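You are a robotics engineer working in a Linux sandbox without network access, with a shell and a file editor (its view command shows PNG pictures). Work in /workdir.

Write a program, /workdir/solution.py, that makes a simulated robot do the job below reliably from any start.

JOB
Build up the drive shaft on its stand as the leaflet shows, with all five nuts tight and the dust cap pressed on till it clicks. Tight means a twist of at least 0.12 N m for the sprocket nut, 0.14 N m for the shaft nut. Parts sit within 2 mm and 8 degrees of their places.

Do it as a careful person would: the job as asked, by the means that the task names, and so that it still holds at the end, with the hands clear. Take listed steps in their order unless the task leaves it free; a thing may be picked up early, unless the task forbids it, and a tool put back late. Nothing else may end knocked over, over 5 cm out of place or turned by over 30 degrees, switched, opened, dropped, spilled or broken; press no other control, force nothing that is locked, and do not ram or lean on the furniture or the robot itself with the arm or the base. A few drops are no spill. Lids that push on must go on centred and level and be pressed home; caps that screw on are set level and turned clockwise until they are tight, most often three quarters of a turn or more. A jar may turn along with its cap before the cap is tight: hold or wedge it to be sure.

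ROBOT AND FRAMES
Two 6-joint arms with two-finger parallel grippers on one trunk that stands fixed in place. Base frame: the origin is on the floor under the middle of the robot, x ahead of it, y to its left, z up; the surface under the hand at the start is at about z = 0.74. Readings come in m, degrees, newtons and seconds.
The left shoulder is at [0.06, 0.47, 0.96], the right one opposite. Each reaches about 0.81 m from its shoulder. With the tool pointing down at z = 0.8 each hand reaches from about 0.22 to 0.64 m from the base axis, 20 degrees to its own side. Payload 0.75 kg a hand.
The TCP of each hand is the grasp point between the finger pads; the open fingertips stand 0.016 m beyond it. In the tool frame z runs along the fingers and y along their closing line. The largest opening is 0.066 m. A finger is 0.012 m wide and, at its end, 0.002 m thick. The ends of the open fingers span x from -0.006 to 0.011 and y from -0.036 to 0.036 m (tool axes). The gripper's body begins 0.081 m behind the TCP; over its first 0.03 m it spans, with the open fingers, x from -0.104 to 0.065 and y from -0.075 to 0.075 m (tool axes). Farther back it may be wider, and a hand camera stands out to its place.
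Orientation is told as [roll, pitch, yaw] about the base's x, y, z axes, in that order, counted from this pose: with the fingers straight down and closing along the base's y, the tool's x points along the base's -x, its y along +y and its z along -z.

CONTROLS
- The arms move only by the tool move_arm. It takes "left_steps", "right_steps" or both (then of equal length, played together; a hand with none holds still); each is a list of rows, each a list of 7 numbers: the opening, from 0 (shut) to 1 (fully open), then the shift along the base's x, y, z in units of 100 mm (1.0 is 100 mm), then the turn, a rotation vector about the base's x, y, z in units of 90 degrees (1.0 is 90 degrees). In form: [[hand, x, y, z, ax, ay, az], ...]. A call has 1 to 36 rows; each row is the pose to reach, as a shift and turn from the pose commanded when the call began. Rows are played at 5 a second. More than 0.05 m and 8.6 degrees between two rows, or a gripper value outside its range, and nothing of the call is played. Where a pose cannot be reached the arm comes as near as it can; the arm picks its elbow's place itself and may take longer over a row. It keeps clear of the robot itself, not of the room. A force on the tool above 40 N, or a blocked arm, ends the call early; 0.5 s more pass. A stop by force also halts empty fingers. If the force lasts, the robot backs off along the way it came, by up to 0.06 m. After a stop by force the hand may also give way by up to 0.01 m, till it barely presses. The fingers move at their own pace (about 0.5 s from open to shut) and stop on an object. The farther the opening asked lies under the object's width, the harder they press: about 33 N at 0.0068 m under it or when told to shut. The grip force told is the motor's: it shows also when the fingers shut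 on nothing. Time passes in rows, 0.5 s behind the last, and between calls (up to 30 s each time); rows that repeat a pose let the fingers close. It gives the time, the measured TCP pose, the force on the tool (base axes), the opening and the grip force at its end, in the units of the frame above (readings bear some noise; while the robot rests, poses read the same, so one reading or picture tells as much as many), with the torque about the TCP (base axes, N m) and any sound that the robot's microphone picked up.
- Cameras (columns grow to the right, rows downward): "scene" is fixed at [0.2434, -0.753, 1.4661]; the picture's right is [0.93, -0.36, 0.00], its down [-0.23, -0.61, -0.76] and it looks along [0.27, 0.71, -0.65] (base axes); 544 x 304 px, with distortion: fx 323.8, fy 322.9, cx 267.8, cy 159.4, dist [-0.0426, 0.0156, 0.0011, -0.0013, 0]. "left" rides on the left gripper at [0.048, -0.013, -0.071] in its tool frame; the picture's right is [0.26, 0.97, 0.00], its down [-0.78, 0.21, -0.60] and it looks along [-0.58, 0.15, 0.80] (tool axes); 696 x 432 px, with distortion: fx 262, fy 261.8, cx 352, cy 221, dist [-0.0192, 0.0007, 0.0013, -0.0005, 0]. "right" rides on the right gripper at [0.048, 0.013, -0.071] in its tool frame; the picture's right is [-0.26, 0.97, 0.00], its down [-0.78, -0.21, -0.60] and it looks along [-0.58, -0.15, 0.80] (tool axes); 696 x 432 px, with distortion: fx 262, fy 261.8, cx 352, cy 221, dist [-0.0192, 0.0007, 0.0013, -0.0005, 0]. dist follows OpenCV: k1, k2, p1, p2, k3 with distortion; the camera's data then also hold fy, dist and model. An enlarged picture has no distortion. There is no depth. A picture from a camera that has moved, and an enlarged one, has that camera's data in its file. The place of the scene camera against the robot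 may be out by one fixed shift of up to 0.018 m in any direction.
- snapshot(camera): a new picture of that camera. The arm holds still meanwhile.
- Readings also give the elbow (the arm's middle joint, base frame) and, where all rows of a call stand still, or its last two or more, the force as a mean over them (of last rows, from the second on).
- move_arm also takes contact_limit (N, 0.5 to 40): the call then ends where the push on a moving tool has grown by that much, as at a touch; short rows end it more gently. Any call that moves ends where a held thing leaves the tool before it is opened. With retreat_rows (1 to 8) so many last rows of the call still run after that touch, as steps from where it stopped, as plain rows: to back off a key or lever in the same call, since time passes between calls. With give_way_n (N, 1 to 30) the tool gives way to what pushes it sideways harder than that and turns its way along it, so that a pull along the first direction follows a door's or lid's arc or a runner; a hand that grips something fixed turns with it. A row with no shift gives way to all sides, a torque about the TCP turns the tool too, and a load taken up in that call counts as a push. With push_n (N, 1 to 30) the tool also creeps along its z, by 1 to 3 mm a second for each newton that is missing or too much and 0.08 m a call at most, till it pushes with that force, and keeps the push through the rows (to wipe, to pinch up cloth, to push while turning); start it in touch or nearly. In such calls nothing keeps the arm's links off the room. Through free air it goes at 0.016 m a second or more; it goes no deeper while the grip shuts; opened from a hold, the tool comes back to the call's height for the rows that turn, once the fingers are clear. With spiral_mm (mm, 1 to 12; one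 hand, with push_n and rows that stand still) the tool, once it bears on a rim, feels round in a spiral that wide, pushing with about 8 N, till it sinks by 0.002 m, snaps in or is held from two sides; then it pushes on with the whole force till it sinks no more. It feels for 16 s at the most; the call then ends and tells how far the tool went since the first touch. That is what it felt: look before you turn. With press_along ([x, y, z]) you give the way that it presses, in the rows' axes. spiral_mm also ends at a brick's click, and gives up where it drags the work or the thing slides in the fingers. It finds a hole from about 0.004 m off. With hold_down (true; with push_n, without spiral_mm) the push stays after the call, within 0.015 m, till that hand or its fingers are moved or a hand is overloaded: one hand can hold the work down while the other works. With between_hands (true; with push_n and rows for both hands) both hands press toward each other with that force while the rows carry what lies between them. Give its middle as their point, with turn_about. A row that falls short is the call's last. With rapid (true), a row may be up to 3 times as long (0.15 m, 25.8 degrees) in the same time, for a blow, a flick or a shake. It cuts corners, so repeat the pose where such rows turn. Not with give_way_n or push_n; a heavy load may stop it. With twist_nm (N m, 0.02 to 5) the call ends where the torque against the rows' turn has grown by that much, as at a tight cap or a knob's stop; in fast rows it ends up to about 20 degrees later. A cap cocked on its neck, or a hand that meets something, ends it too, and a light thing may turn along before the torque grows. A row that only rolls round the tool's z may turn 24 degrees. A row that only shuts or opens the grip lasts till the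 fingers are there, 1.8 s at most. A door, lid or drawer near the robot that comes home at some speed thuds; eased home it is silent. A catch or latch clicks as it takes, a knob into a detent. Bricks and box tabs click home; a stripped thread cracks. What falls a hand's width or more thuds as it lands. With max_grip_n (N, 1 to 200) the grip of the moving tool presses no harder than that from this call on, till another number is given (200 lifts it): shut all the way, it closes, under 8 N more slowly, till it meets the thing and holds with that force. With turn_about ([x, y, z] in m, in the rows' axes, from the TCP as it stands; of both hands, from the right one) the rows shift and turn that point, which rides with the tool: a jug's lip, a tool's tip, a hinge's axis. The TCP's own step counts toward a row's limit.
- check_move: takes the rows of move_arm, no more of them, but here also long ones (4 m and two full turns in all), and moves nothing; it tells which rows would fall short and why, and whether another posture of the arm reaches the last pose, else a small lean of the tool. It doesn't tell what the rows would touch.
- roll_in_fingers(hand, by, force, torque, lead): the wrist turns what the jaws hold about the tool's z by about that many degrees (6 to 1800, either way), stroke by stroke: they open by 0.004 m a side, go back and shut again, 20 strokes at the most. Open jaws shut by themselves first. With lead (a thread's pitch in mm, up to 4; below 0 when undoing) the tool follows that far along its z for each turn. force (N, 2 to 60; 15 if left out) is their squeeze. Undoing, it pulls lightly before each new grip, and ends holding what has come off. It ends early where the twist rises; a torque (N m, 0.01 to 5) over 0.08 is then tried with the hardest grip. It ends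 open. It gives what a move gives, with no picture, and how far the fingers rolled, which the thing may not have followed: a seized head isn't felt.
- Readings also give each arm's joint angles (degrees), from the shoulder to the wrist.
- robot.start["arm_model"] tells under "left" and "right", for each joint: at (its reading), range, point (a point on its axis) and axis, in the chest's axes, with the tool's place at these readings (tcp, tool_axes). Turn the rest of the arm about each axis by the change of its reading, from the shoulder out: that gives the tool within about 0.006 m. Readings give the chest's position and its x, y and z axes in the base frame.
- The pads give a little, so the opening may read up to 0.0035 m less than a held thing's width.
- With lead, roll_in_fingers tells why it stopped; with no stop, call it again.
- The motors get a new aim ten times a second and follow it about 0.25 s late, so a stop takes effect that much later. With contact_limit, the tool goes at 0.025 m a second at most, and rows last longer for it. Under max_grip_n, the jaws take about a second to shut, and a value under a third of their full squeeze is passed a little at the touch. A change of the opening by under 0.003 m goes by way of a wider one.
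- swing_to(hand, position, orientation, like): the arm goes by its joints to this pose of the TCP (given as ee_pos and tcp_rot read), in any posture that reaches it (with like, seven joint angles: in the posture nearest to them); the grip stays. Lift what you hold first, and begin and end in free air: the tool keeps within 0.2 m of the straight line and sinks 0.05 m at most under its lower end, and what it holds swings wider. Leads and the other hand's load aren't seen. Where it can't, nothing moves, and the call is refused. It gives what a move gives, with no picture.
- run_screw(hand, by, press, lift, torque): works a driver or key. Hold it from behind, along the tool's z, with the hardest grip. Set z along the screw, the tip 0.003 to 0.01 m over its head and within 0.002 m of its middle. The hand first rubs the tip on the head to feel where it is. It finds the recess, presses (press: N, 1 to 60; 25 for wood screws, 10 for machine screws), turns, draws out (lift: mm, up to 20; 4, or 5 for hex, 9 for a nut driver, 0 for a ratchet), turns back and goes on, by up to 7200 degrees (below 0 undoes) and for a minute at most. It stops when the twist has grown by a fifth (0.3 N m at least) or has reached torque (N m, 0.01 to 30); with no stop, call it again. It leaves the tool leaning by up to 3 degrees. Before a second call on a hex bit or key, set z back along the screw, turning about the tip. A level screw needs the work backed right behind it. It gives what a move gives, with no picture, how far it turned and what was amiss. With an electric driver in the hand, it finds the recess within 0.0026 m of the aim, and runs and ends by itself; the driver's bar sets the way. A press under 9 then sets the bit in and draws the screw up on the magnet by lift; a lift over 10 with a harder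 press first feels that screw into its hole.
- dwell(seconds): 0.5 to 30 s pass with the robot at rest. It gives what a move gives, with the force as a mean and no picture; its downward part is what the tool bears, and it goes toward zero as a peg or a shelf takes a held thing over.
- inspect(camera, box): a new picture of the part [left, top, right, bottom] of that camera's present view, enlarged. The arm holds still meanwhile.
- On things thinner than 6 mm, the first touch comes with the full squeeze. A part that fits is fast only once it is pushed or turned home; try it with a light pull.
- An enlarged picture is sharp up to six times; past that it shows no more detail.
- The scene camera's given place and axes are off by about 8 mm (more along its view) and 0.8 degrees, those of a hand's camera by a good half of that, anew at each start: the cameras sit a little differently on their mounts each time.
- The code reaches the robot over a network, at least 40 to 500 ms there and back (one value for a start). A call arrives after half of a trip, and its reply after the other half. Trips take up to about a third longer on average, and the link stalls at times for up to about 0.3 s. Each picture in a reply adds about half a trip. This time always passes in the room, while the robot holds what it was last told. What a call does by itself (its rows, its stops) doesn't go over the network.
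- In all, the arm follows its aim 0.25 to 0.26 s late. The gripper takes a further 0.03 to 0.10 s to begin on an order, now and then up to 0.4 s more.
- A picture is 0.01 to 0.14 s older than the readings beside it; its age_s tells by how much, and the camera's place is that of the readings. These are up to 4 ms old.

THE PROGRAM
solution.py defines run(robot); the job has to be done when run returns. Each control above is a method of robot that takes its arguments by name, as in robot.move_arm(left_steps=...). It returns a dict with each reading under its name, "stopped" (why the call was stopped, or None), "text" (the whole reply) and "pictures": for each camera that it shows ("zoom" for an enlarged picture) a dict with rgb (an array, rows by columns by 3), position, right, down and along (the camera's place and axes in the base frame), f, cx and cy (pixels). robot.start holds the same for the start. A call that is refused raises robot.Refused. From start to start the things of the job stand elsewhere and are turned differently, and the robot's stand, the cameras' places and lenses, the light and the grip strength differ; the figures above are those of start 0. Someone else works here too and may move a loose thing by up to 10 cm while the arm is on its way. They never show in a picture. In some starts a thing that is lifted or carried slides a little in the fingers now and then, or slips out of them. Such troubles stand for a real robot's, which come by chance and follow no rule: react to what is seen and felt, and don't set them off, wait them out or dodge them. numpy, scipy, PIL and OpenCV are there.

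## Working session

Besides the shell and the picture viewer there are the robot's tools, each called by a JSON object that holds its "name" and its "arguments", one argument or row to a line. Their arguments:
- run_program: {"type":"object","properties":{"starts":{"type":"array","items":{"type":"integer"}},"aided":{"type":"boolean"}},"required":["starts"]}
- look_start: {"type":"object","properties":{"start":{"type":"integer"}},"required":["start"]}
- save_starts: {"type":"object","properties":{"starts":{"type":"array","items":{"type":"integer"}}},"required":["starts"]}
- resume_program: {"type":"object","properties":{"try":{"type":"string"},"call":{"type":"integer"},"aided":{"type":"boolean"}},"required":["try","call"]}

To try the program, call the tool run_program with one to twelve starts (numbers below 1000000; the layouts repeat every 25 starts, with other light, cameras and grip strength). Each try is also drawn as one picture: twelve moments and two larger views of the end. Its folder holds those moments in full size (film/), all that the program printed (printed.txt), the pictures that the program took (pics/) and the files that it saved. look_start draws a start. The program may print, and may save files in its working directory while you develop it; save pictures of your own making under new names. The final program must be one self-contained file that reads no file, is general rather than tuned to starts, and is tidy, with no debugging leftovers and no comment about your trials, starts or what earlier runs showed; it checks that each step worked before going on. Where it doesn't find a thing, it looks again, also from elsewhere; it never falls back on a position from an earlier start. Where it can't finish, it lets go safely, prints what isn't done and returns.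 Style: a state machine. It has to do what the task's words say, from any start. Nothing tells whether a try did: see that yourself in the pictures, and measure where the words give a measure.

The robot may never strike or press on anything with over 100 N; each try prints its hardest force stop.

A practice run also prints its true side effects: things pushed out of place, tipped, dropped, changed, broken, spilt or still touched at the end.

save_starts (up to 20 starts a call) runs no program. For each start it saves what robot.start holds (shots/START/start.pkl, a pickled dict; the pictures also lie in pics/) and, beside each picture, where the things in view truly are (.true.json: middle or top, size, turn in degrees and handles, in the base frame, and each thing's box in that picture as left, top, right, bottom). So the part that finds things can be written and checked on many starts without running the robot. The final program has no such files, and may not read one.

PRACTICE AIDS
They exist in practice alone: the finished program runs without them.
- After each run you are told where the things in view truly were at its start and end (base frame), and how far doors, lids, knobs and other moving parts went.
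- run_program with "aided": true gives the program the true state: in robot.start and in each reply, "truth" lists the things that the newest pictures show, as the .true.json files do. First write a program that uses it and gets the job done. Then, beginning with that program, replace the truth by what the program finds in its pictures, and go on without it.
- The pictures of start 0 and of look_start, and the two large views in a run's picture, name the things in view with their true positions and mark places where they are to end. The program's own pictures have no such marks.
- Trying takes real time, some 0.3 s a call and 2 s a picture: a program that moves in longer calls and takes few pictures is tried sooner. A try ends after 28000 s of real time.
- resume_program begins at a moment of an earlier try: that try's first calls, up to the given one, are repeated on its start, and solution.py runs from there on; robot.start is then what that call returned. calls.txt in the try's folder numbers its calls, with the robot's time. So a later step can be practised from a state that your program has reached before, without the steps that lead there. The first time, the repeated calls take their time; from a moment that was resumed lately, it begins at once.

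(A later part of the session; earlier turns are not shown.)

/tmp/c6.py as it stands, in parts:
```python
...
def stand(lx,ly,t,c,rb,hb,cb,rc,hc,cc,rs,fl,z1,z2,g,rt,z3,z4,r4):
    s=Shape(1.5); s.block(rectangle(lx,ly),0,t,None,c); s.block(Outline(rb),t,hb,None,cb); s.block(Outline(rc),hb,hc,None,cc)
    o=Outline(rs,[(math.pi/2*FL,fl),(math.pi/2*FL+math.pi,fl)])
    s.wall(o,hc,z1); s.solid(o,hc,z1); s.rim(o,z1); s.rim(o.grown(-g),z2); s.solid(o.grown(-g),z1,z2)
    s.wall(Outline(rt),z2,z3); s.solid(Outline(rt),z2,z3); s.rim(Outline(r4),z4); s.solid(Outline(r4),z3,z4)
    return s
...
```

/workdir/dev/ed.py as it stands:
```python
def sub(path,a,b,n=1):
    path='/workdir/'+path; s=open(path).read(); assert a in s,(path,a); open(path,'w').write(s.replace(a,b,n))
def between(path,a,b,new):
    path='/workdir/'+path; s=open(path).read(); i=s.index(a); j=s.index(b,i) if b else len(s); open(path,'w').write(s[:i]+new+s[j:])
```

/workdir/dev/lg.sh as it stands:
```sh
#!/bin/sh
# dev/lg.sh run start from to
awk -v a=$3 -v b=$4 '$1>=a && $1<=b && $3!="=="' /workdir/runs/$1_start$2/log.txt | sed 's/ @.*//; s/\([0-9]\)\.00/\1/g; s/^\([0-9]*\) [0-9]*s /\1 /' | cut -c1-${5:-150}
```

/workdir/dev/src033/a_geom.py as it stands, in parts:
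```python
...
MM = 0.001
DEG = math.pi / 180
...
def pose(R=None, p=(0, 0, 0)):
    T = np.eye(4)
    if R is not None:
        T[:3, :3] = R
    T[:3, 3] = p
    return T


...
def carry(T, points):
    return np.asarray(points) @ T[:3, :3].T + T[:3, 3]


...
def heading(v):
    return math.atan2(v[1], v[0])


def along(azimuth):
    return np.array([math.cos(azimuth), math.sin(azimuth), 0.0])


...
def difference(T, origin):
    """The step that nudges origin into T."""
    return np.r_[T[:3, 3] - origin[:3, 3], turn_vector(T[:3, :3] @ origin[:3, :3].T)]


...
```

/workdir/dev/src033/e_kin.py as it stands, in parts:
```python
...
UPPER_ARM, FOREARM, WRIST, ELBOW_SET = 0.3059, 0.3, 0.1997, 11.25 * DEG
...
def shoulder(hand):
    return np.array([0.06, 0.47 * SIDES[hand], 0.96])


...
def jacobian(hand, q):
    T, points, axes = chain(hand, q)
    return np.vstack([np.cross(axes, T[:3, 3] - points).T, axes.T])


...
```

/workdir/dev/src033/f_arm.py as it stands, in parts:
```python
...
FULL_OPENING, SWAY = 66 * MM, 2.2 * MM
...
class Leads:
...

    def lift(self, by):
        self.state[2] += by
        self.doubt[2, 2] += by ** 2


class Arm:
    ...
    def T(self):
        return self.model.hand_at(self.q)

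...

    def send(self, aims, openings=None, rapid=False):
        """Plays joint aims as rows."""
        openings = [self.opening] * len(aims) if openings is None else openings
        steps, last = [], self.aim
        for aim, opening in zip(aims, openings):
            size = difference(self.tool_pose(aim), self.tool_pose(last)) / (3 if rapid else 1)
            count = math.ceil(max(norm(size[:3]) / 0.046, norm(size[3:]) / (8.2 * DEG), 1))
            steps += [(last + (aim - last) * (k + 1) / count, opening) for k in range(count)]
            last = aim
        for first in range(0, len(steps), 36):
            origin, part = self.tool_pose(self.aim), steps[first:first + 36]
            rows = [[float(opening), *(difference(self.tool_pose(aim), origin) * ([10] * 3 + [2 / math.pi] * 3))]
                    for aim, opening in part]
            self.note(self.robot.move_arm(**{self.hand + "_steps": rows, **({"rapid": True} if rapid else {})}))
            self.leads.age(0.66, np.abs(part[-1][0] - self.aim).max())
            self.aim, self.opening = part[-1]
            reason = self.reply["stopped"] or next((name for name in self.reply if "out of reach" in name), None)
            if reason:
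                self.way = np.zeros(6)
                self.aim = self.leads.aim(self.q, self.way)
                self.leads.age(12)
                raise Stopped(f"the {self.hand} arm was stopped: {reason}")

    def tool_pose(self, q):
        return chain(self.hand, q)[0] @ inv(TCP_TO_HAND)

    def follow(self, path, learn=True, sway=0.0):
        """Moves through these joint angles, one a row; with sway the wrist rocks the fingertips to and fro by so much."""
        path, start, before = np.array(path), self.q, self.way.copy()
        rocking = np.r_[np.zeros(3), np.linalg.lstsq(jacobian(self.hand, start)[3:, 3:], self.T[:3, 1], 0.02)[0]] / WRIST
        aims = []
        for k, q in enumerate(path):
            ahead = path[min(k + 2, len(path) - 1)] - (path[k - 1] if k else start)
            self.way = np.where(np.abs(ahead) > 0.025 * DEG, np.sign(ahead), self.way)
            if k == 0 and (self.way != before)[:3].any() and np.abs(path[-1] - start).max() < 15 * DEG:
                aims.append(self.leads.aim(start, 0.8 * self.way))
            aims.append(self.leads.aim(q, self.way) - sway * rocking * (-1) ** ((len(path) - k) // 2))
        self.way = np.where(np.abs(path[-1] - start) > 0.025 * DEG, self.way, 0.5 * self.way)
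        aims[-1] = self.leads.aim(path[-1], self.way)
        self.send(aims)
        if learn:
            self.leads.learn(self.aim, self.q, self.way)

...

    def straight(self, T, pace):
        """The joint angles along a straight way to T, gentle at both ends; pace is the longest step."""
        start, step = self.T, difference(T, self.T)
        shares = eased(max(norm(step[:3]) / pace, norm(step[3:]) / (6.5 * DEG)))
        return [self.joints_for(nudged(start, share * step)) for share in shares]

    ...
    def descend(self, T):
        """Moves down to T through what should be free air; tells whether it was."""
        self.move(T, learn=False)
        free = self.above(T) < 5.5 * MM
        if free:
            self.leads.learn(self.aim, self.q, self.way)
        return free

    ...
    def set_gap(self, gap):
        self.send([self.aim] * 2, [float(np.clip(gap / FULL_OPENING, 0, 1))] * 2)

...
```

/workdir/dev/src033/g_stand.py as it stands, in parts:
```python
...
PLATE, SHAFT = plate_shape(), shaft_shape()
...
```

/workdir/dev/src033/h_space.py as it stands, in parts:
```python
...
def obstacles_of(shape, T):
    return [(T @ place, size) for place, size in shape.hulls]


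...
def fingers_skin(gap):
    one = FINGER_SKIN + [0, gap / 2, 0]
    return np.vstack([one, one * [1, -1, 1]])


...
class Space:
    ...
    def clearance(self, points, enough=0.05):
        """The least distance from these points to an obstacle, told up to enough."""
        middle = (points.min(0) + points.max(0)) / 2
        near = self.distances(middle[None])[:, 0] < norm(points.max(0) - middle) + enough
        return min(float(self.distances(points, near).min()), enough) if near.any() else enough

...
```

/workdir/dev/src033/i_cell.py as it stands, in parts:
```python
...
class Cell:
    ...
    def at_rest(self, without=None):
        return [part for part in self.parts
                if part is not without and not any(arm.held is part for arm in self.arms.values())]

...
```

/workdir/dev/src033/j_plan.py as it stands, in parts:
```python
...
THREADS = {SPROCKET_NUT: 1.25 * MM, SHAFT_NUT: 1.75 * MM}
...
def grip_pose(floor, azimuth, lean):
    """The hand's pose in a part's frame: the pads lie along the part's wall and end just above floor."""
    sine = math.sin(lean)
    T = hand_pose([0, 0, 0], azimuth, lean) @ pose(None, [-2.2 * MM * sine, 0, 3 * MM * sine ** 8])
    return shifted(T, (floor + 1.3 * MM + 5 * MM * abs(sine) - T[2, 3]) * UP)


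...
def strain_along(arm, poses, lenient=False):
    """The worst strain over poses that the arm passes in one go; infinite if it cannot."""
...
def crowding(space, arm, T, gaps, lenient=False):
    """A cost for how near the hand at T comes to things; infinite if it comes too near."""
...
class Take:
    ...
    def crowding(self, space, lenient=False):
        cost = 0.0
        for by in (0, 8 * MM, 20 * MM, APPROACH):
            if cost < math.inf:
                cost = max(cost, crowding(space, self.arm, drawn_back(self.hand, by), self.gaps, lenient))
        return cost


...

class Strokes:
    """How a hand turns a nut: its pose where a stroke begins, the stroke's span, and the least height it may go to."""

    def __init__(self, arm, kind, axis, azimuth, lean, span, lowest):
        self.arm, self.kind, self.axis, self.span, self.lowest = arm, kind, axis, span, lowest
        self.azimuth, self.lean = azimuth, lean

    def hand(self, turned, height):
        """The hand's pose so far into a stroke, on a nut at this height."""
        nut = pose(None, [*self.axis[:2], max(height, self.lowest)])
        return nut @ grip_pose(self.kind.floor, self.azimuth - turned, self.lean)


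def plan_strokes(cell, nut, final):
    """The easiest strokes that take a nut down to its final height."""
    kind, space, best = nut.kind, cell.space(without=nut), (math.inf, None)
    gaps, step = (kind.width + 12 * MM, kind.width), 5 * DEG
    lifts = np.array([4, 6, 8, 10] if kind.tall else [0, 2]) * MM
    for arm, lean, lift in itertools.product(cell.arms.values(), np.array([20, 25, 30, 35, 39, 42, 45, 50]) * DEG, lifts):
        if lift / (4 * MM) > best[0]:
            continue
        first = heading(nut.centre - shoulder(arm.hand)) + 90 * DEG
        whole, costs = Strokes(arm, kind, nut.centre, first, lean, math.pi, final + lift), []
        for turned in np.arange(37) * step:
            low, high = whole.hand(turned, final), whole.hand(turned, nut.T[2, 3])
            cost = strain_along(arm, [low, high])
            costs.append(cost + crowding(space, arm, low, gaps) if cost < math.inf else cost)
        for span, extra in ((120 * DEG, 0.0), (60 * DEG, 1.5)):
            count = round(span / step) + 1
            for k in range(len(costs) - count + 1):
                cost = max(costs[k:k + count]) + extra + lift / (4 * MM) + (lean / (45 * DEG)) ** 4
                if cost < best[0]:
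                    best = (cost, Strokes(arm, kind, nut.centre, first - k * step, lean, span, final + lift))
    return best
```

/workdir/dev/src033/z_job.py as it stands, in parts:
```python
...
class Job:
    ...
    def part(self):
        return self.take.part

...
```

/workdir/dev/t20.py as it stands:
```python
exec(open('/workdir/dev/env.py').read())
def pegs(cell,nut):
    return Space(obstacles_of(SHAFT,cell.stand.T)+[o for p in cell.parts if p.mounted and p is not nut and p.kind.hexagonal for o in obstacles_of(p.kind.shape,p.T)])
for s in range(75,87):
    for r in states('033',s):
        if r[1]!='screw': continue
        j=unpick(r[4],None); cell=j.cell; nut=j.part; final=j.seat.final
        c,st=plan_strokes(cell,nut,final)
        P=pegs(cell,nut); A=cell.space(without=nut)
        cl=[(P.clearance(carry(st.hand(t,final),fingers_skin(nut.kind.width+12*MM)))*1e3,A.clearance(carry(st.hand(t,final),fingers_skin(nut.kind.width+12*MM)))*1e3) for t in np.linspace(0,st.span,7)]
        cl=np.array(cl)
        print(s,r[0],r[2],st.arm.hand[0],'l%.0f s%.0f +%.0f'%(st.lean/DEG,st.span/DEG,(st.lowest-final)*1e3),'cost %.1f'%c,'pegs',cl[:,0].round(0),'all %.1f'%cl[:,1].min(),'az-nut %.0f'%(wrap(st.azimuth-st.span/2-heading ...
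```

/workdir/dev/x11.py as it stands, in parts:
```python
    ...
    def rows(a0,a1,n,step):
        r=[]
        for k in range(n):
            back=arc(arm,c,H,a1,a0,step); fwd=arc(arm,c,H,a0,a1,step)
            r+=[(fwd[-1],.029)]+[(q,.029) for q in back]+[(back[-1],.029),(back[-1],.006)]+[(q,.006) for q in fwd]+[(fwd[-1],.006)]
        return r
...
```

```bash
cd /workdir; dev/lg.sh 033 80 752 800 100 | grep -v stack | head -50; echo; dev/lg.sh 033 79 477 562 100 | grep -v "stack" | awk '{ if ($2=="step") printf "%s/%s/%s ", $3,$4,$6; else print }'
```

```text
752 mounted 0.61 [-0.1 -0.1 0.1 -0.2 0.5 -0.7] 162.10 err[-0.4 -0.5 -0.2] tilt 0/0 yaw-29
752 round None 5.79 2.86 2.91 0
753 spin 24 693.37 18.20 19.90 0.10 [-6.8 5.2 -0.2] [-0.0 0.1 0.3]
754 spin 24 573.37 18.20 19.10 0.10 [-7.7 4.2 -0.6] [0.2 -1.1 0.1]
755 spin 24 453.37 18.20 19.90 0.10 [-10.2 8.3 -0.3] [-0.2 0.3 0.2]
756 spin 24 333.37 18.20 19.90 0.11 [-6.0 4.0 -0.3] [0.2 -1.2 -0.5]
757 spin 24 213.37 18.20 19.60 0.06 [-6.3 4.9 1.3] [-0.2 0.2 0.3]
758 spin 24 93.37 18.20 22.30 0.10 [-9.8 6.9 -0.1] [0.1 -0.9 -1.1]
759 spin 12 33.37 18.20 19.40 0.07 [-9.4 8.9 0.2] [-0.0 0.4 -0.0]
761 mounted 0.57 [-0.1 -0.2 -0.0 -0.2 0.0 -0.2] 158.27 err[-0.4 -0.6 0.0] tilt 1/0 yaw-30
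761 round None 2.91 0.69 0.73 0
762 grip 0.21 18.20 22.60 -0.09
763 step 15.16 18.20 22.20 0.10 [6.2 -8.3 0.4]
764 step 30.10 18.20 22.30 0 [3.8 -4.3 -2.3]
765 step 45.05 18.20 22.10 0.06 [-8.5 7.5 -0.1]
766 step 60 18.20 22.40 0.10 [-9.8 6.9 -0.1]
767 grip 0 17.80 20 -0.02
768 step 15 17.80 19.80 0.06 [3.4 -6.1 0.5]
769 step 30 17.80 19.80 -0.01 [1.2 -1.1 -0.5]
770 step 45 18.30 19.90 0.02 [-12.8 11.5 2.5]
771 step 60 18.30 20.20 0.03 [-10.0 7.8 2.7]
772 grip 0 18.60 21.80 0.01
773 step 15 18.60 21.30 0.07 [8.0 -9.2 0.7]
774 step 30 18.60 21.70 0 [7.8 -9.1 -0.9]
775 step 45 18.60 22.40 0.05 [-6.5 5.7 0.7]
776 step 60 18.60 22.30 0.09 [-6.1 4.0 -0.2]
777 grip 0 18.60 20.10 -0.05
778 step 15 18.60 19.70 0.08 [7.5 -8.7 -1.0]
779 step 30 18.60 19.80 -0.01 [4.7 -4.8 -1.8]
780 step 45 18.60 20 0.15 [-9.9 8.4 0.1]
781 step 60 18.60 19.40 0.13 [-7.3 5.0 0.8]
782 grip 0 18.60 21.50 -0.11
783 step 15 20 27.40 0.15 [6.6 -8.9 -0.8]
785 mounted 0.60 [-0.0 0.2 0.1 0.3 -0.3 15.3] 157.15 err[-0.4 -0.3 -0.1] tilt 1/0 yaw-29
785 round wedged 0.73 -0.02 0.08 0.07
786 grip -0.35 18.10 19.30 -0.08
787 step 14.74 19.90 33.10 0.21 [5.6 -7.4 -1.1]
789 mounted 0.61 [-0.1 0.3 0.1 0.1 -0.1 15.5] 157.22 err[-0.5 -0.2 -0.0] tilt 1/0 yaw-29
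789 round wedged 0.08 -0.06 0.13 0.12
790 plan dust cap 0.87 right 35 [327.7 -315.6 762.0] None
793 seen 0.69 [0.7 -0.4 0.0 0.0 0.0 -0.0] no-truth
794 over [-0.0 0.5 0.4 -0.1 -0.2 0.4]
795 down [2.2 0.1 2.4 0.1 -0.1 0.2] [-3.3 -0.7 2.0]
796 settled [1.4 -0.0 0.8 0.1 -0.0 0.1]
797 closed 26.20 33 [0.9 -0.1 0.7 0.0 0.1 0.2]
799 hold 0.58 [-2.2 -0.2 0.2 0.0 0.4 -0.0] 26.20 no-truth
799 carry 0.04

477 mounted 0.67 [-0.2 -0.1 0.4 -0.9 -0.1 15.9] 149.90 err[-0.2 -0.4 0.3] tilt 1/0 yaw+29
477 wrench right 30 120 4 12.14
481 mounted 0.67 [0.1 0.3 0.1 1.4 -0.9 -0.1] 149.98 err[-0.3 -0.7 0.4] tilt 1/0 yaw+29
485 spin 15 979.65 16.20 18.60 0.15 [-5.8 -8.8 -0.5] [-2.9 2.9 -0.1]
486 spin 36 739.65 16.20 18.60 0.11 [-7.5 -9.7 -0.3] [-4.6 5.3 0.4]
486 TROUBLE Trouble the jaws have missed the sprocket nut
490 mounted 0 [0.0 0.0 0.0 0.0 0.0 0.0] 148.73 err[-0.3 -2.7 0.1] tilt 1/0 yaw+26
490 TROUBLE Trouble the sprocket nut is not seen on its seat
493 mounted 0.67 [-0.3 -2.5 -1.1 -1.0 0.1 7.6] 148.81 err[-0.2 -0.1 0.2] tilt 1/0 yaw+30
493 wrench right 30 120 4 12.14
497 mounted 0.68 [0.1 0.4 -0.1 0.7 0.8 -0.3] 148.70 err[0.1 -0.2 0.1] tilt 0/0 yaw+30
502 spin 16 974.26 16.30 18.10 0.12 [-4.6 -7.5 -2.3] [-3.9 0.1 -0.0]
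503 spin 36 734.26 16.30 19 0.13 [-4.1 -7.1 0.9] [-2.0 0.2 0.1]
504 spin 36 494.26 16.30 18.70 0.10 [-5.2 -8.2 -1.3] [-2.6 -1.1 -1.5]
505 spin 36 254.26 16.30 18.80 0.09 [-5.9 -7.8 -1.3] [-3.4 -0.1 0.6]
506 spin 36 14.26 16.30 18.70 0.12 [-4.1 -7.7 -0.9] [0.1 -2.6 -0.4]
508 mounted 0.62 [0.1 -0.6 -0.2 -0.4 -0.4 -4.7] 144.74 err[0.0 0.1 0.1] tilt 1/0 yaw+29
508 round None 5.36 2.35 2.19 0
509 spin 36 331.98 16.30 18.40 0.09 [-5.5 -7.5 -0.6] [-3.5 1.5 -0.2]
510 spin 36 91.98 16.10 19.10 0.14 [-5.1 -8.7 0.0] [-3.0 1.0 0.4]
512 mounted 0.57 [0.2 0.0 -0.1 -0.3 0.1 -1.8] 142.94 err[0.3 -0.1 0.3] tilt 1/0 yaw+28
512 round None 2.19 0.86 0.75 0
513 grip -0.04 16.20 18.70 -0.04
14.96/16.20/0.06 29.97/16/0.07 44.97/16/0.05 59.98/16.30/0 74.98/16.40/0.04 89.99/16.40/0.04 104.99/16.40/0.09 120/16.40/0.11 522 grip 0 16.40 18.30 0.05
15/16.40/0.09 30/16.40/0.05 45/16.40/0.05 60/16.40/0 75/16.40/0.03 90/16.10/0.14 105/16.60/0.20 530 STOPPED stopped in row 3 (right hand): the held thing left the tool; the commanded pose is now t
530 TROUBLE Stopped the right arm was stopped: stopped in row 3 (right hand): the held thing left th
532 mounted 0 [0.0 0.0 0.0 0.0 0.0 0.0] 142.11 err[0.3 -1.1 0.5] tilt 1/0 yaw-8
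532 TROUBLE Trouble the sprocket nut is not seen on its seat
535 mounted 0.12 [0.2 1.3 4.4 -0.1 -0.1 24.6] 153.25 err[0.2 5.4 11.6] tilt 1/0 yaw+16
535 TROUBLE Trouble the sprocket nut is not seen on its seat
537 stand again 0.43 [1.9 -0.8 -0.0] -0
539 mounted 0.39 [-0.9 0.5 -2.0 1.2 1.2 -22.3] 147.48 err[-0.7 -0.3 5.9] tilt 1/0 yaw+29
539 wrench right 25 120 4 12.14
543 mounted 0.68 [0.6 -0.5 -4.7 -0.3 -1.1 -0.2] 142.80 err[-0.4 -1.0 1.2] tilt 1/0 yaw+29
550 grip 22.44 16.30 18.30 0
36.38/16.40/0.18 50.31/17.20/0.14 64.25/14.10/0.02 78.19/12.80/-0.05 555 STOPPED stopped in row 3 (right hand): the held thing left the tool; the commanded pose is now t
555 TROUBLE Stopped the right arm was stopped: stopped in row 3 (right hand): the held thing left th
559 mounted 0 [0.0 0.0 0.0 0.0 0.0 0.0] 142.56 err[-0.4 -4.0 1.0] tilt 1/0 yaw+28
559 TROUBLE Trouble the sprocket nut is not seen on its seat
562 mounted 0.71 [-0.2 -0.2 -4.9 -1.0 -0.1 6.6] 142.62 err[-0.3 -0.3 1.0] tilt 1/0 yaw+29
562 wrench right 30 120 4 12.14
```

```bash
cd /workdir; grep -l "twist_nm" -r dev runs/*/solution.py 2>/dev/null | head; grep -h "STOPPED" runs/03*/log.txt | sed 's/^[0-9]* [0-9]*s //; s/row [0-9]*//' | sort | uniq -c | sort -rn | head -5 | cut -c1-400; grep -h -i "twist" runs/0[012]*/printed.txt | head -20 | cut -c1-300
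```

```text
dev/x12.py
dev/x13.py
runs/024_start1/solution.py
runs/025_start1/solution.py
runs/026_start1/solution.py
     15 STOPPED stopped in  (right hand): the held thing left the tool; the commanded pose is now the measured one
      2 STOPPED stopped in  (left hand): the force on the tool passed its limit at 40 N (the readings are from after the stop); the commanded pose is now the measured one
      2 STOPPED stopped in  (left hand): the arm was blocked; the commanded pose is now the measured one
      1 STOPPED stopped in  (left hand): the held thing left the tool; the commanded pose is now the measured one
      1 STOPPED stopped in  (left hand): the force on the tool passed its limit at 46 N (the readings are from after the stop); the commanded pose is now the measured one
 twist 0.2 [ -0.37  -5.4    9.63  -1.69  -0.17 -24.58] 0.0111 [ 0.01 -0.09  0.16] [-11.5   7.1   1.6]
 twist 0.1 [ 0.3  -0.44  2.95 -0.68  0.72 -2.58] 0.0181 [0.02 0.18 0.05] [1.9 0.1 4.6]
```

```bash
cd /workdir; cat > dev/a4.py <<'E'
import re,sys,numpy as np
for s in sys.argv[2:]:
    L=open(f'runs/{sys.argv[1]}_start{s}/log.txt').read().split('\n'); steps=[]
    for l in L:
        w=l.split()
        if len(w)<3: continue
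        if w[2]=='==' and w[3]=='screw': step=w[4]
        if w[2]=='wrench': steps=[]; desc='%s l%.0f s%.0f'%(w[3][0],float(w[4]),float(w[5]))
        if w[2]=='step': steps.append([float(x) for x in w[3:7]])
        if w[2]=='round' and w[3]!='None':
            S=np.array(steps); out=[]
            for k in range(max(0,len(S)-3),len(S)):
                same=[x[3] for x in S[:max(0,len(S)-3)] if abs(x[0]-S[k,0])<7]
                out.append('%3.0f:%.1f/%2.0f/%+.2f'%(S[k,0],S[k,1],S[k,2],S[k,3]-(np.median(same) if same else np.nan)))
            print(s,step,desc,w[3][0],*out)
E
python3 dev/a4.py 033 76 78 80 81 82 83 84 85 86
```

```text
76 10 l l30 s120 w 120:16.4/20/+0.19  15:17.5/21/+0.24  30:18.5/33/+0.19
76 11 l l20 s120 w 105:16.4/20/+nan 120:16.5/21/+nan  15:18.1/23/+0.24
76 12 l l20 s120 w 120:16.5/20/+0.13  15:16.7/20/+0.18  30:18.5/25/+0.24
76 13 l l30 s120 w  15:16.3/19/+0.07  30:16.8/21/+0.26  45:18.6/23/+0.11
76 15 l l20 s120 s 105:18.2/19/+0.15 120:18.2/20/+0.14  15:18.5/19/+0.28
76 15 l l20 s120 s 120:18.2/20/+0.14  15:18.5/19/+0.28  26:19.6/22/+0.38
78 10 r l35 s60 w  30:16.1/26/+0.17  45:17.0/26/+0.30  60:18.6/26/+0.16
78 11 r l30 s120 w 120:16.2/26/+0.23  15:16.9/25/+0.22  30:18.7/26/+0.18
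78 12 r l30 s60 w  30:16.0/26/+0.14  45:16.8/26/+0.31  60:17.8/26/+0.15
78 13 r l25 s120 s 105:16.1/26/+0.04 120:16.1/26/+0.15  15:16.3/26/+0.39
78 13 r l25 s120 s 120:16.1/26/+0.15  15:16.3/26/+0.39  21:16.9/26/+0.39
78 15 r l39 s120 w  17:19.7/26/+nan
78 15 r l39 s120 w  17:19.7/26/+nan  17:19.9/26/+nan
80 10 l l35 s60 w  30:16.6/20/+0.07  45:16.4/20/+0.33  60:17.5/24/+0.31
80 11 l l35 s120 w  15:16.4/20/+0.13  30:16.6/21/+0.36  45:18.3/25/+0.26
80 12 l l35 s120 w  30:16.4/20/+0.17  45:17.1/23/+0.29  60:18.2/33/+0.23
80 13 r l30 s60 w  41:16.9/22/+nan  60:18.4/27/+nan
80 13 r l30 s60 w  41:16.9/22/+nan  60:18.4/27/+nan  47:17.5/23/+nan
80 15 l l35 s60 w  45:18.6/20/+0.10  60:18.6/19/+0.04  15:20.0/27/+0.07
80 15 l l35 s60 w  60:18.6/19/+0.04  15:20.0/27/+0.07  15:19.9/33/+0.13
81 10 l l35 s60 s  45:16.3/15/+0.02  60:16.4/15/+0.13  15:16.3/24/+0.35
81 10 l l35 s60 w  15:16.3/24/+0.35  18:16.6/24/+0.26  32:18.1/24/+0.19
81 11 l l35 s120 w  15:16.1/24/+0.12  30:16.4/24/+0.28  45:18.0/24/+0.23
81 12 l l35 s120 w  30:16.2/23/+0.22  45:17.0/24/+0.18  60:17.8/24/+0.18
81 12 l l35 s120 w  60:17.8/24/+0.18  45:16.8/24/+0.26  60:17.6/24/+0.14
81 13 r l39 s120 w 120:16.4/24/+0.13  13:16.7/16/+0.22  29:18.2/19/+0.20
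81 15 l l30 s60 s  30:18.2/23/+0.02  45:18.2/24/+0.11  60:18.4/24/+0.37
81 15 l l30 s60 s  45:18.2/24/+0.11  60:18.4/24/+0.37  60:18.3/24/+0.32
82 10 l l35 s60 w  30:16.2/20/+0.15  45:17.0/22/+0.30  60:17.8/26/+0.27
82 11 l l35 s120 w 120:16.6/20/+0.25  15:17.6/28/+0.24  30:18.6/31/+0.20
82 12 l l35 s120 w  30:16.5/20/+0.20  45:17.3/24/+0.21  60:18.0/25/+0.13
82 13 l l35 s60 w  60:16.4/20/+0.17  15:17.8/26/+0.21  30:18.7/29/+0.16
82 15 l l30 s60 w  15:18.3/20/+0.11  30:18.5/22/+0.31  45:20.5/33/+0.18
83 10 l l35 s60 w  29:16.6/16/+0.08  45:17.0/16/+0.23  60:18.5/19/+0.14
83 11 l l25 s120 w 105:16.3/15/+0.03 120:16.6/16/+0.20  15:18.2/17/+0.17
83 12 l l30 s120 w 105:16.5/15/+0.07 120:16.5/15/+0.19  15:18.1/18/+0.19
83 13 l l30 s60 w  45:16.6/14/+0.06  60:17.0/16/+0.17  12:17.9/17/+0.13
83 15 l l35 s120 w 105:18.3/20/+0.19 120:18.4/20/+0.21  15:20.1/20/+0.19
84 10 l l35 s60 s  45:15.7/30/+0.16  60:16.1/31/+0.26  60:16.5/33/+0.43
84 10 l l35 s60 s  60:16.1/31/+0.26  60:16.5/33/+0.43  60:16.5/33/+0.34
84 11 l l35 s120 w  15:16.3/24/+0.21  30:16.7/25/+0.29  45:18.1/30/+0.26
84 12 l l35 s120 w  30:16.1/25/+0.08  45:16.8/27/+0.30  60:17.8/30/+0.23
84 13 r l42 s120 s 105:16.1/33/+0.01 120:16.1/33/+0.23  15:16.2/32/+0.41
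84 13 r l42 s120 s 120:16.1/33/+0.23  15:16.2/32/+0.41  25:16.7/33/+0.34
84 15 l l30 s60 w  60:18.3/26/+0.01  15:18.2/26/+0.16  30:19.5/30/+0.35
85 10 l l35 s60 w  30:16.1/19/+0.12  45:16.8/21/+0.20  60:18.0/25/+0.23
85 11 l l35 s120 w 120:16.4/19/+0.11  15:18.0/23/+0.23  30:18.3/33/+0.11
85 12 l l35 s120 w 120:16.2/19/+0.23  15:17.3/22/+0.24  30:18.3/33/+0.23
85 13 r l39 s120 w  90:16.2/20/+0.05 105:16.6/21/+0.23 120:17.9/25/+0.21
85 15 l l30 s60 s  30:18.5/19/-0.01  45:18.6/20/+0.18  60:19.3/21/+0.34
85 15 l l30 s60 w  60:19.3/21/+0.34  60:18.8/22/+0.30  15:20.4/33/+0.24
86 10 l l35 s60 w  60:16.3/21/+0.10  15:16.6/22/+0.15  30:18.2/26/+0.10
86 11 l l39 s120 w  15:16.3/20/+0.20  30:16.7/21/+0.30  45:18.2/26/+0.30
86 12 l l39 s120 w  30:16.6/22/+0.24  45:17.5/24/+0.20  60:18.1/28/+0.10
86 13 r l30 s60 w  30:16.2/21/+0.16  45:17.1/24/+0.26  60:18.5/27/+0.15
86 15 l l35 s60 w  15:18.2/22/+0.08  30:18.3/22/+0.08  45:19.6/24/+0.27
```

```bash
cd /workdir; cat dev/ed.py; cat > /tmp/e1.py <<'E'
exec(open('/workdir/dev/ed.py').read())
p='/workdir/src/f_arm.py'
between(p,'    def follow(self, path, learn=True, sway=0.0):','    def straight(self','''    def follow(self, path, learn=True, sway=0.0, gap=None, rapid=False):
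        """Moves through these joint angles, one a row, after taking the fingers to gap if that is given.

        With sway the wrist rocks the fingertips to and fro by so much.
        """
        path, start, before, aims = np.array(path), self.q, self.way.copy(), []
        rocking = np.r_[np.zeros(3), np.linalg.lstsq(jacobian(self.hand, start)[3:, 3:], self.T[:3, 1], 0.02)[0]] / WRIST
        if gap is not None:
            self.opening, aims = gap / FULL_OPENING, [self.aim]
        for k, q in enumerate(path):
            ahead = path[min(k + 2, len(path) - 1)] - (path[k - 1] if k else start)
            ahead = q - (path[k - 1] if k else start) if rapid else ahead
            self.way = np.where(np.abs(ahead) > 0.025 * DEG, np.sign(ahead), self.way)
            if k == 0 and (self.way != before)[:3].any() and np.abs(path[-1] - start).max() < 15 * DEG:
                aims.append(self.leads.aim(start, 0.8 * self.way))
            aims.append(self.leads.aim(q, self.way) - sway * rocking * (-1) ** ((len(path) - k) // 2))
        self.way = np.where(np.abs(path[-1] - start) > 0.025 * DEG, self.way, 0.5 * self.way)
        aims[-1] = self.leads.aim(path[-1], self.way)
        self.send(aims, rapid)
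        if learn:
            self.learn()

    def learn(self):
        self.leads.learn(self.aim, self.q, self.way)

''')
sub(p,'''        if free:
            self.leads.learn(self.aim, self.q, self.way)
''','''        if free:
            self.learn()
''')
sub(p,'''    def send(self, aims, openings=None, rapid=False):
        """Plays joint aims as rows."""
        openings = [self.opening] * len(aims) if openings is None else openings
        steps, last = [], self.aim
        for aim, opening in zip(aims, openings):''','''    def send(self, aims, rapid=False):
        """Plays joint aims as rows."""
        steps, last = [], self.aim
        for aim in aims:''')
sub(p,'steps += [(last + (aim - last) * (k + 1) / count, opening) for k in range(count)]','steps += [last + (aim - last) * (k + 1) / count for k in range(count)]')
sub(p,'''            rows = [[float(opening), *(difference(self.tool_pose(aim), origin) * ([10] * 3 + [2 / math.pi] * 3))]
                    for aim, opening in part]''','''            rows = [[float(self.opening), *(difference(self.tool_pose(aim), origin) * ([10] * 3 + [2 / math.pi] * 3))]
                    for aim in part]''')
sub(p,'''np.abs(part[-1][0] - self.aim).max())
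            self.aim, self.opening = part[-1]''','''np.abs(part[-1] - self.aim).max())
            self.aim = part[-1]''')
sub(p,'''        self.send([self.aim] * 2, [float(np.clip(gap / FULL_OPENING, 0, 1))] * 2)''','''        self.opening = np.clip(gap / FULL_OPENING, 0, 1)
        self.send([self.aim] * 2)''')
sub(p,'''
    def lift(self, by):
        self.state[2] += by
        self.doubt[2, 2] += by ** 2
''','')

p='/workdir/src/j_plan.py'
s=open(p).read(); s=s[:s.index('class Strokes:')]
s+='''class Strokes:
    """How a hand turns a nut: the azimuth where a stroke begins, the stroke's span and the hand's lean.

    The fingers go no lower than to a nut at the height lowest, and reach past its axis by ahead.
    """

    def __init__(self, arm, kind, axis, azimuth, span, lean, lowest, ahead):
        self.arm, self.kind, self.axis, self.azimuth, self.span = arm, kind, axis, azimuth, span
        self.lean, self.lowest, self.ahead = lean, lowest, ahead

    def hand(self, turned, height):
        """The hand's pose so far into a stroke, on a nut at this height."""
        nut = pose(None, [*self.axis[:2], max(height, self.lowest)] + self.ahead * along(self.azimuth - turned))
        return nut @ grip_pose(self.kind.floor, self.azimuth - turned, self.lean)


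def plan_strokes(cell, nut, final):
    """The easiest strokes that take a nut down to its final height, with room where a finger could get hooked."""
    kind, space, best = nut.kind, cell.space(without=nut), (math.inf, None)
    pegs = [part for part in cell.at_rest(nut) if part.mounted and part.kind in THREADS]
    pegs = Space(obstacles_of(SHAFT, cell.stand.T) + [each for part in pegs for each in obstacles_of(part.kind.shape, part.T)])
    gaps, step = (kind.width + 12 * MM, kind.width), 5 * DEG
    fingers = np.vstack([fingers_skin(gap) for gap in gaps])
    holds = [(1.0, 4, 2), (1.3, 4, 5), (1.8, 6, 5), (2.6, 8, 5)] if kind.tall else [(0.0, 0, 2), (0.8, 2, 2)]
    for (least, lift, ahead), arm, lean in itertools.product(holds, cell.arms.values(), (20, 25, 30, 35, 39, 42, 45, 50)):
        least += (lean / 45) ** 4
        if least > best[0]:
            continue
        first, hold = heading(nut.centre - shoulder(arm.hand)) + 90 * DEG, (lean * DEG, final + lift * MM, ahead * MM)
        whole, costs = Strokes(arm, kind, nut.centre, first, math.pi, *hold), []
        for turned in np.arange(37) * step:
            low, high = whole.hand(turned, final), whole.hand(turned, nut.T[2, 3])
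            cost = strain_along(arm, [low, high])
            if cost < math.inf:
                cost += crowding(space, arm, low, gaps) + 4 * (1 - pegs.clearance(carry(low, fingers), 6 * MM) / (6 * MM))
            costs.append(cost)
        for span, extra in ((120 * DEG, 0.0), (60 * DEG, 1.0)):
            count = round(span / step) + 1
            for k in range(len(costs) - count + 1):
                cost = least + extra + max(costs[k:k + count])
                if cost < best[0]:
                    best = (cost, Strokes(arm, kind, nut.centre, first - k * step, span, *hold))
    return best
'''
open(p,'w').write(s)
E
python3 /tmp/e1.py; grep -n "\.cycle\|leads.lift\|\.send(" src/*.py dev/mock.py | cut -c1-120; grep -n "plan_strokes" src/*.py | cut -c1-140
sed -i "s/'l%.0f s%.0f +%.0f'%(st.lean\/DEG,st.span\/DEG,(st.lowest-final)\*1e3)/'l%.0f s%.0f +%.0f a%.0f'%(st.lean\/DEG,st.span\/DEG,(st.lowest-final)*1e3,st.ahead*1e3)/; s/for s in range(75,87)/for s in (75,76,78,80,83,84,86)/" dev/t20.py; time OMP_NUM_THREADS=1 python3 dev/t20.py
```

```text
def sub(path,a,b,n=1):
    path='/workdir/'+path; s=open(path).read(); assert a in s,(path,a); open(path,'w').write(s.replace(a,b,n))
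def between(path,a,b,new):
    path='/workdir/'+path; s=open(path).read(); i=s.index(a); j=s.index(b,i) if b else len(s); open(path,'w').write(s[:i]+new+s[j:])
src/f_arm.py:135:        self.send(aims)
src/f_arm.py:146:        self.send(aims, [gap / FULL_OPENING for _, gap in rows], rapid=True)
src/f_arm.py:212:        self.send([self.aim + share * (aim - self.aim) for share in (0.3, 0.7, 1, 1, 1)])
src/f_arm.py:215:        self.send([self.aim] * 2, [float(np.clip(gap / FULL_OPENING, 0, 1))] * 2)
src/p_screw.py:68:        arm.leads.lift(-0.6 * miss[2])
src/p_screw.py:78:                self.arm.cycle(rows)
src/p_screw.py:90:            arm.cycle(self.swing_back(start))
src/j_plan.py:321:def plan_strokes(cell, nut, final):
src/p_screw.py:16:        self.strokes = plan_strokes(cell, nut, final)[1]Traceback (most recent call last):
  File "/tmp/e1.py", line 3, in <module>
    between(p,'    def follow(self, path, learn=True, sway=0.0):','    def straight(self','''    def follow(self, path, learn=True, sway=0.0, gap=None, rapid=False):
    ~~~~~~~^^^^^^^^^^^^^^^^^^^^^^^^^^^^^^^^^^^^^^^^^^^^^^^^^^^^^^^^^^^^^^^^^^^^^^^^^^^^^^^^^^^^^^^^^^^^^^^^^^^^^^^^^^^^^^^^^^^^^^^^^^^^^^^^^^^^^^^^^^^^^^^^^^^^^^^^^^
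            """Moves through these joint angles, one a row, after taking the fingers to gap if that is given.
            ^^^^^^^^^^^^^^^^^^^^^^^^^^^^^^^^^^^^^^^^^^^^^^^^^^^^^^^^^^^^^^^^^^^^^^^^^^^^^^^^^^^^^^^^^^^^^^^^^
    ...<22 lines>...
    
    
    ''')
    ^^^^
  File "<string>", line 4, in between
FileNotFoundError: [Errno 2] No such file or directory: '/workdir//workdir/src/f_arm.py'
Traceback (most recent call last):
  File "/workdir/dev/t20.py", line 12, in <module>
    print(s,r[0],r[2],st.arm.hand[0],'l%.0f s%.0f +%.0f a%.0f'%(st.lean/DEG,st.span/DEG,(st.lowest-final)*1e3,st.ahead*1e3),'cost %.1f'%c,'pegs',cl[:,0].round(0),'all %.1f'%cl[:,1].min(),'az-nut %.0f'%(wrap(st.azimuth-st.span/2-heading(nut.centre-cell.stand.point(0)),2*math.pi)/DEG),flush=True)
                                                                                                              ^^^^^^^^
AttributeError: 'Strokes' object has no attribute 'ahead'

real	0m2.232s
user	0m2.066s
sys	0m0.074s
```

```bash
cd /workdir; python3 - <<'E'
s=open('/tmp/e1.py').read()
s=s.replace("p='/workdir/src/f_arm.py'","p='src/f_arm.py'")
s=s.replace("""            ahead = path[min(k + 2, len(path) - 1)] - (path[k - 1] if k else start)
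            ahead = q - (path[k - 1] if k else start) if rapid else ahead
""","""            ahead = path[min(k + (0 if rapid else 2), len(path) - 1)] - (path[k - 1] if k else start)
""")
exec(s)
E
time OMP_NUM_THREADS=1 python3 dev/t20.py
```

```text
75 323 10 l l30 s60 +4 a2 cost 4.2 pegs [13. 10.  8.  4.  4.  5.  7.] all 3.3 az-nut -47
76 368 10 l l25 s120 +4 a5 cost 2.2 pegs [15. 21. 18. 13.  6.  6.  9.] all 3.3 az-nut -35
76 449 11 l l20 s120 +4 a2 cost 1.1 pegs [21. 26. 23. 18. 11.  9.  8.] all 3.3 az-nut 144
76 501 12 l l20 s120 +4 a2 cost 1.2 pegs [ 7. 10. 10. 15. 21. 26. 23.] all 3.3 az-nut -137
76 562 13 l l25 s120 +4 a5 cost 2.2 pegs [ 8.  9.  6.  6. 12. 18. 19.] all 3.3 az-nut 53
76 654 15 l l20 s120 +0 a2 cost 1.2 pegs [5. 7. 5. 7. 6. 6. 7.] all 1.3 az-nut -96
78 351 10 r l30 s60 +4 a2 cost 3.7 pegs [ 4.  4.  8. 11. 14. 18. 18.] all 3.8 az-nut 25
78 431 11 r l30 s120 +4 a2 cost 1.4 pegs [ 7. 10. 12. 17. 22. 26. 24.] all 3.3 az-nut -134
78 509 12 l l35 s60 +4 a2 cost 2.4 pegs [12. 14. 16. 18. 21. 23. 26.] all 3.5 az-nut -140
78 614 13 r l30 s120 +4 a2 cost 1.3 pegs [24. 26. 21. 17. 11. 10.  6.] all 3.3 az-nut 133
78 700 15 r l25 s60 +0 a2 cost 2.3 pegs [6. 5. 5. 7. 7. 5. 5.] all 1.3 az-nut -122
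78 743 15 r l25 s60 +0 a2 cost 2.2 pegs [5. 5. 6. 8. 6. 4. 6.] all 1.3 az-nut 36
80 372 10 l l30 s60 +4 a2 cost 4.3 pegs [13. 10.  8.  4.  4.  5.  7.] all 3.3 az-nut -46
80 446 11 l l35 s120 +4 a2 cost 1.7 pegs [25. 27. 22. 18. 13. 11.  7.] all 3.3 az-nut 135
80 515 12 l l35 s120 +4 a2 cost 1.7 pegs [ 6. 10. 12. 17. 21. 26. 25.] all 3.3 az-nut -132
80 622 13 r l30 s60 +4 a2 cost 2.2 pegs [23. 21. 19. 16. 13. 11. 10.] all 3.3 az-nut 132
80 673 13 r l30 s60 +4 a2 cost 2.3 pegs [22. 20. 18. 15. 12. 11. 11.] all 3.3 az-nut 126
80 734 15 l l30 s60 +0 a2 cost 2.7 pegs [4. 4. 6. 6. 4. 4. 6.] all 1.3 az-nut 164
83 370 10 l l30 s60 +6 a5 cost 3.5 pegs [22. 19. 16. 13. 10.  7.  6.] all 5.6 az-nut -28
83 460 11 l l25 s120 +4 a2 cost 1.2 pegs [22. 27. 23. 19. 13. 10.  8.] all 3.3 az-nut 144
83 531 12 l l35 s120 +4 a2 cost 1.8 pegs [ 6. 10. 12. 17. 21. 26. 26.] all 3.3 az-nut -130
83 596 13 l l25 s60 +4 a5 cost 3.3 pegs [ 8.  7.  5.  5.  7. 12. 14.] all 3.3 az-nut 58
83 695 15 l l25 s60 +0 a2 cost 2.3 pegs [7. 6. 5. 4. 6. 7. 5.] all 1.3 az-nut 164
84 328 10 l l35 s60 +6 a5 cost 4.8 pegs [19. 14. 11. 10.  6.  4.  4.] all 4.1 az-nut -34
84 419 11 l l35 s120 +4 a2 cost 1.7 pegs [25. 27. 22. 17. 13. 11.  6.] all 3.3 az-nut 134
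84 487 12 l l35 s120 +4 a2 cost 1.8 pegs [ 6. 10. 12. 17. 21. 26. 25.] all 3.3 az-nut -131
84 542 13 r l30 s60 +4 a2 cost 2.2 pegs [23. 21. 18. 16. 13. 11. 10.] all 3.3 az-nut 131
84 631 15 l l30 s60 +0 a2 cost 2.8 pegs [6. 4. 4. 6. 5. 4. 5.] all 1.3 az-nut 162
86 352 10 l l35 s60 +6 a5 cost 4.8 pegs [14. 11. 10.  6.  4.  4.  7.] all 4.1 az-nut -44
86 434 11 l l39 s120 +4 a2 cost 1.9 pegs [25. 28. 23. 18. 14. 11.  7.] all 3.3 az-nut 136
86 500 12 l l25 s60 +4 a2 cost 2.2 pegs [10. 10. 12. 14. 18. 20. 22.] all 3.3 az-nut -129
86 565 13 r l30 s60 +4 a2 cost 2.3 pegs [24. 21. 19. 17. 14. 11. 10.] all 3.3 az-nut 135
86 663 15 l l30 s60 +0 a2 cost 2.9 pegs [7. 4. 4. 6. 6. 4. 4.] all 1.3 az-nut 173
real	0m42.338s
user	0m42.219s
sys	0m0.064s
```

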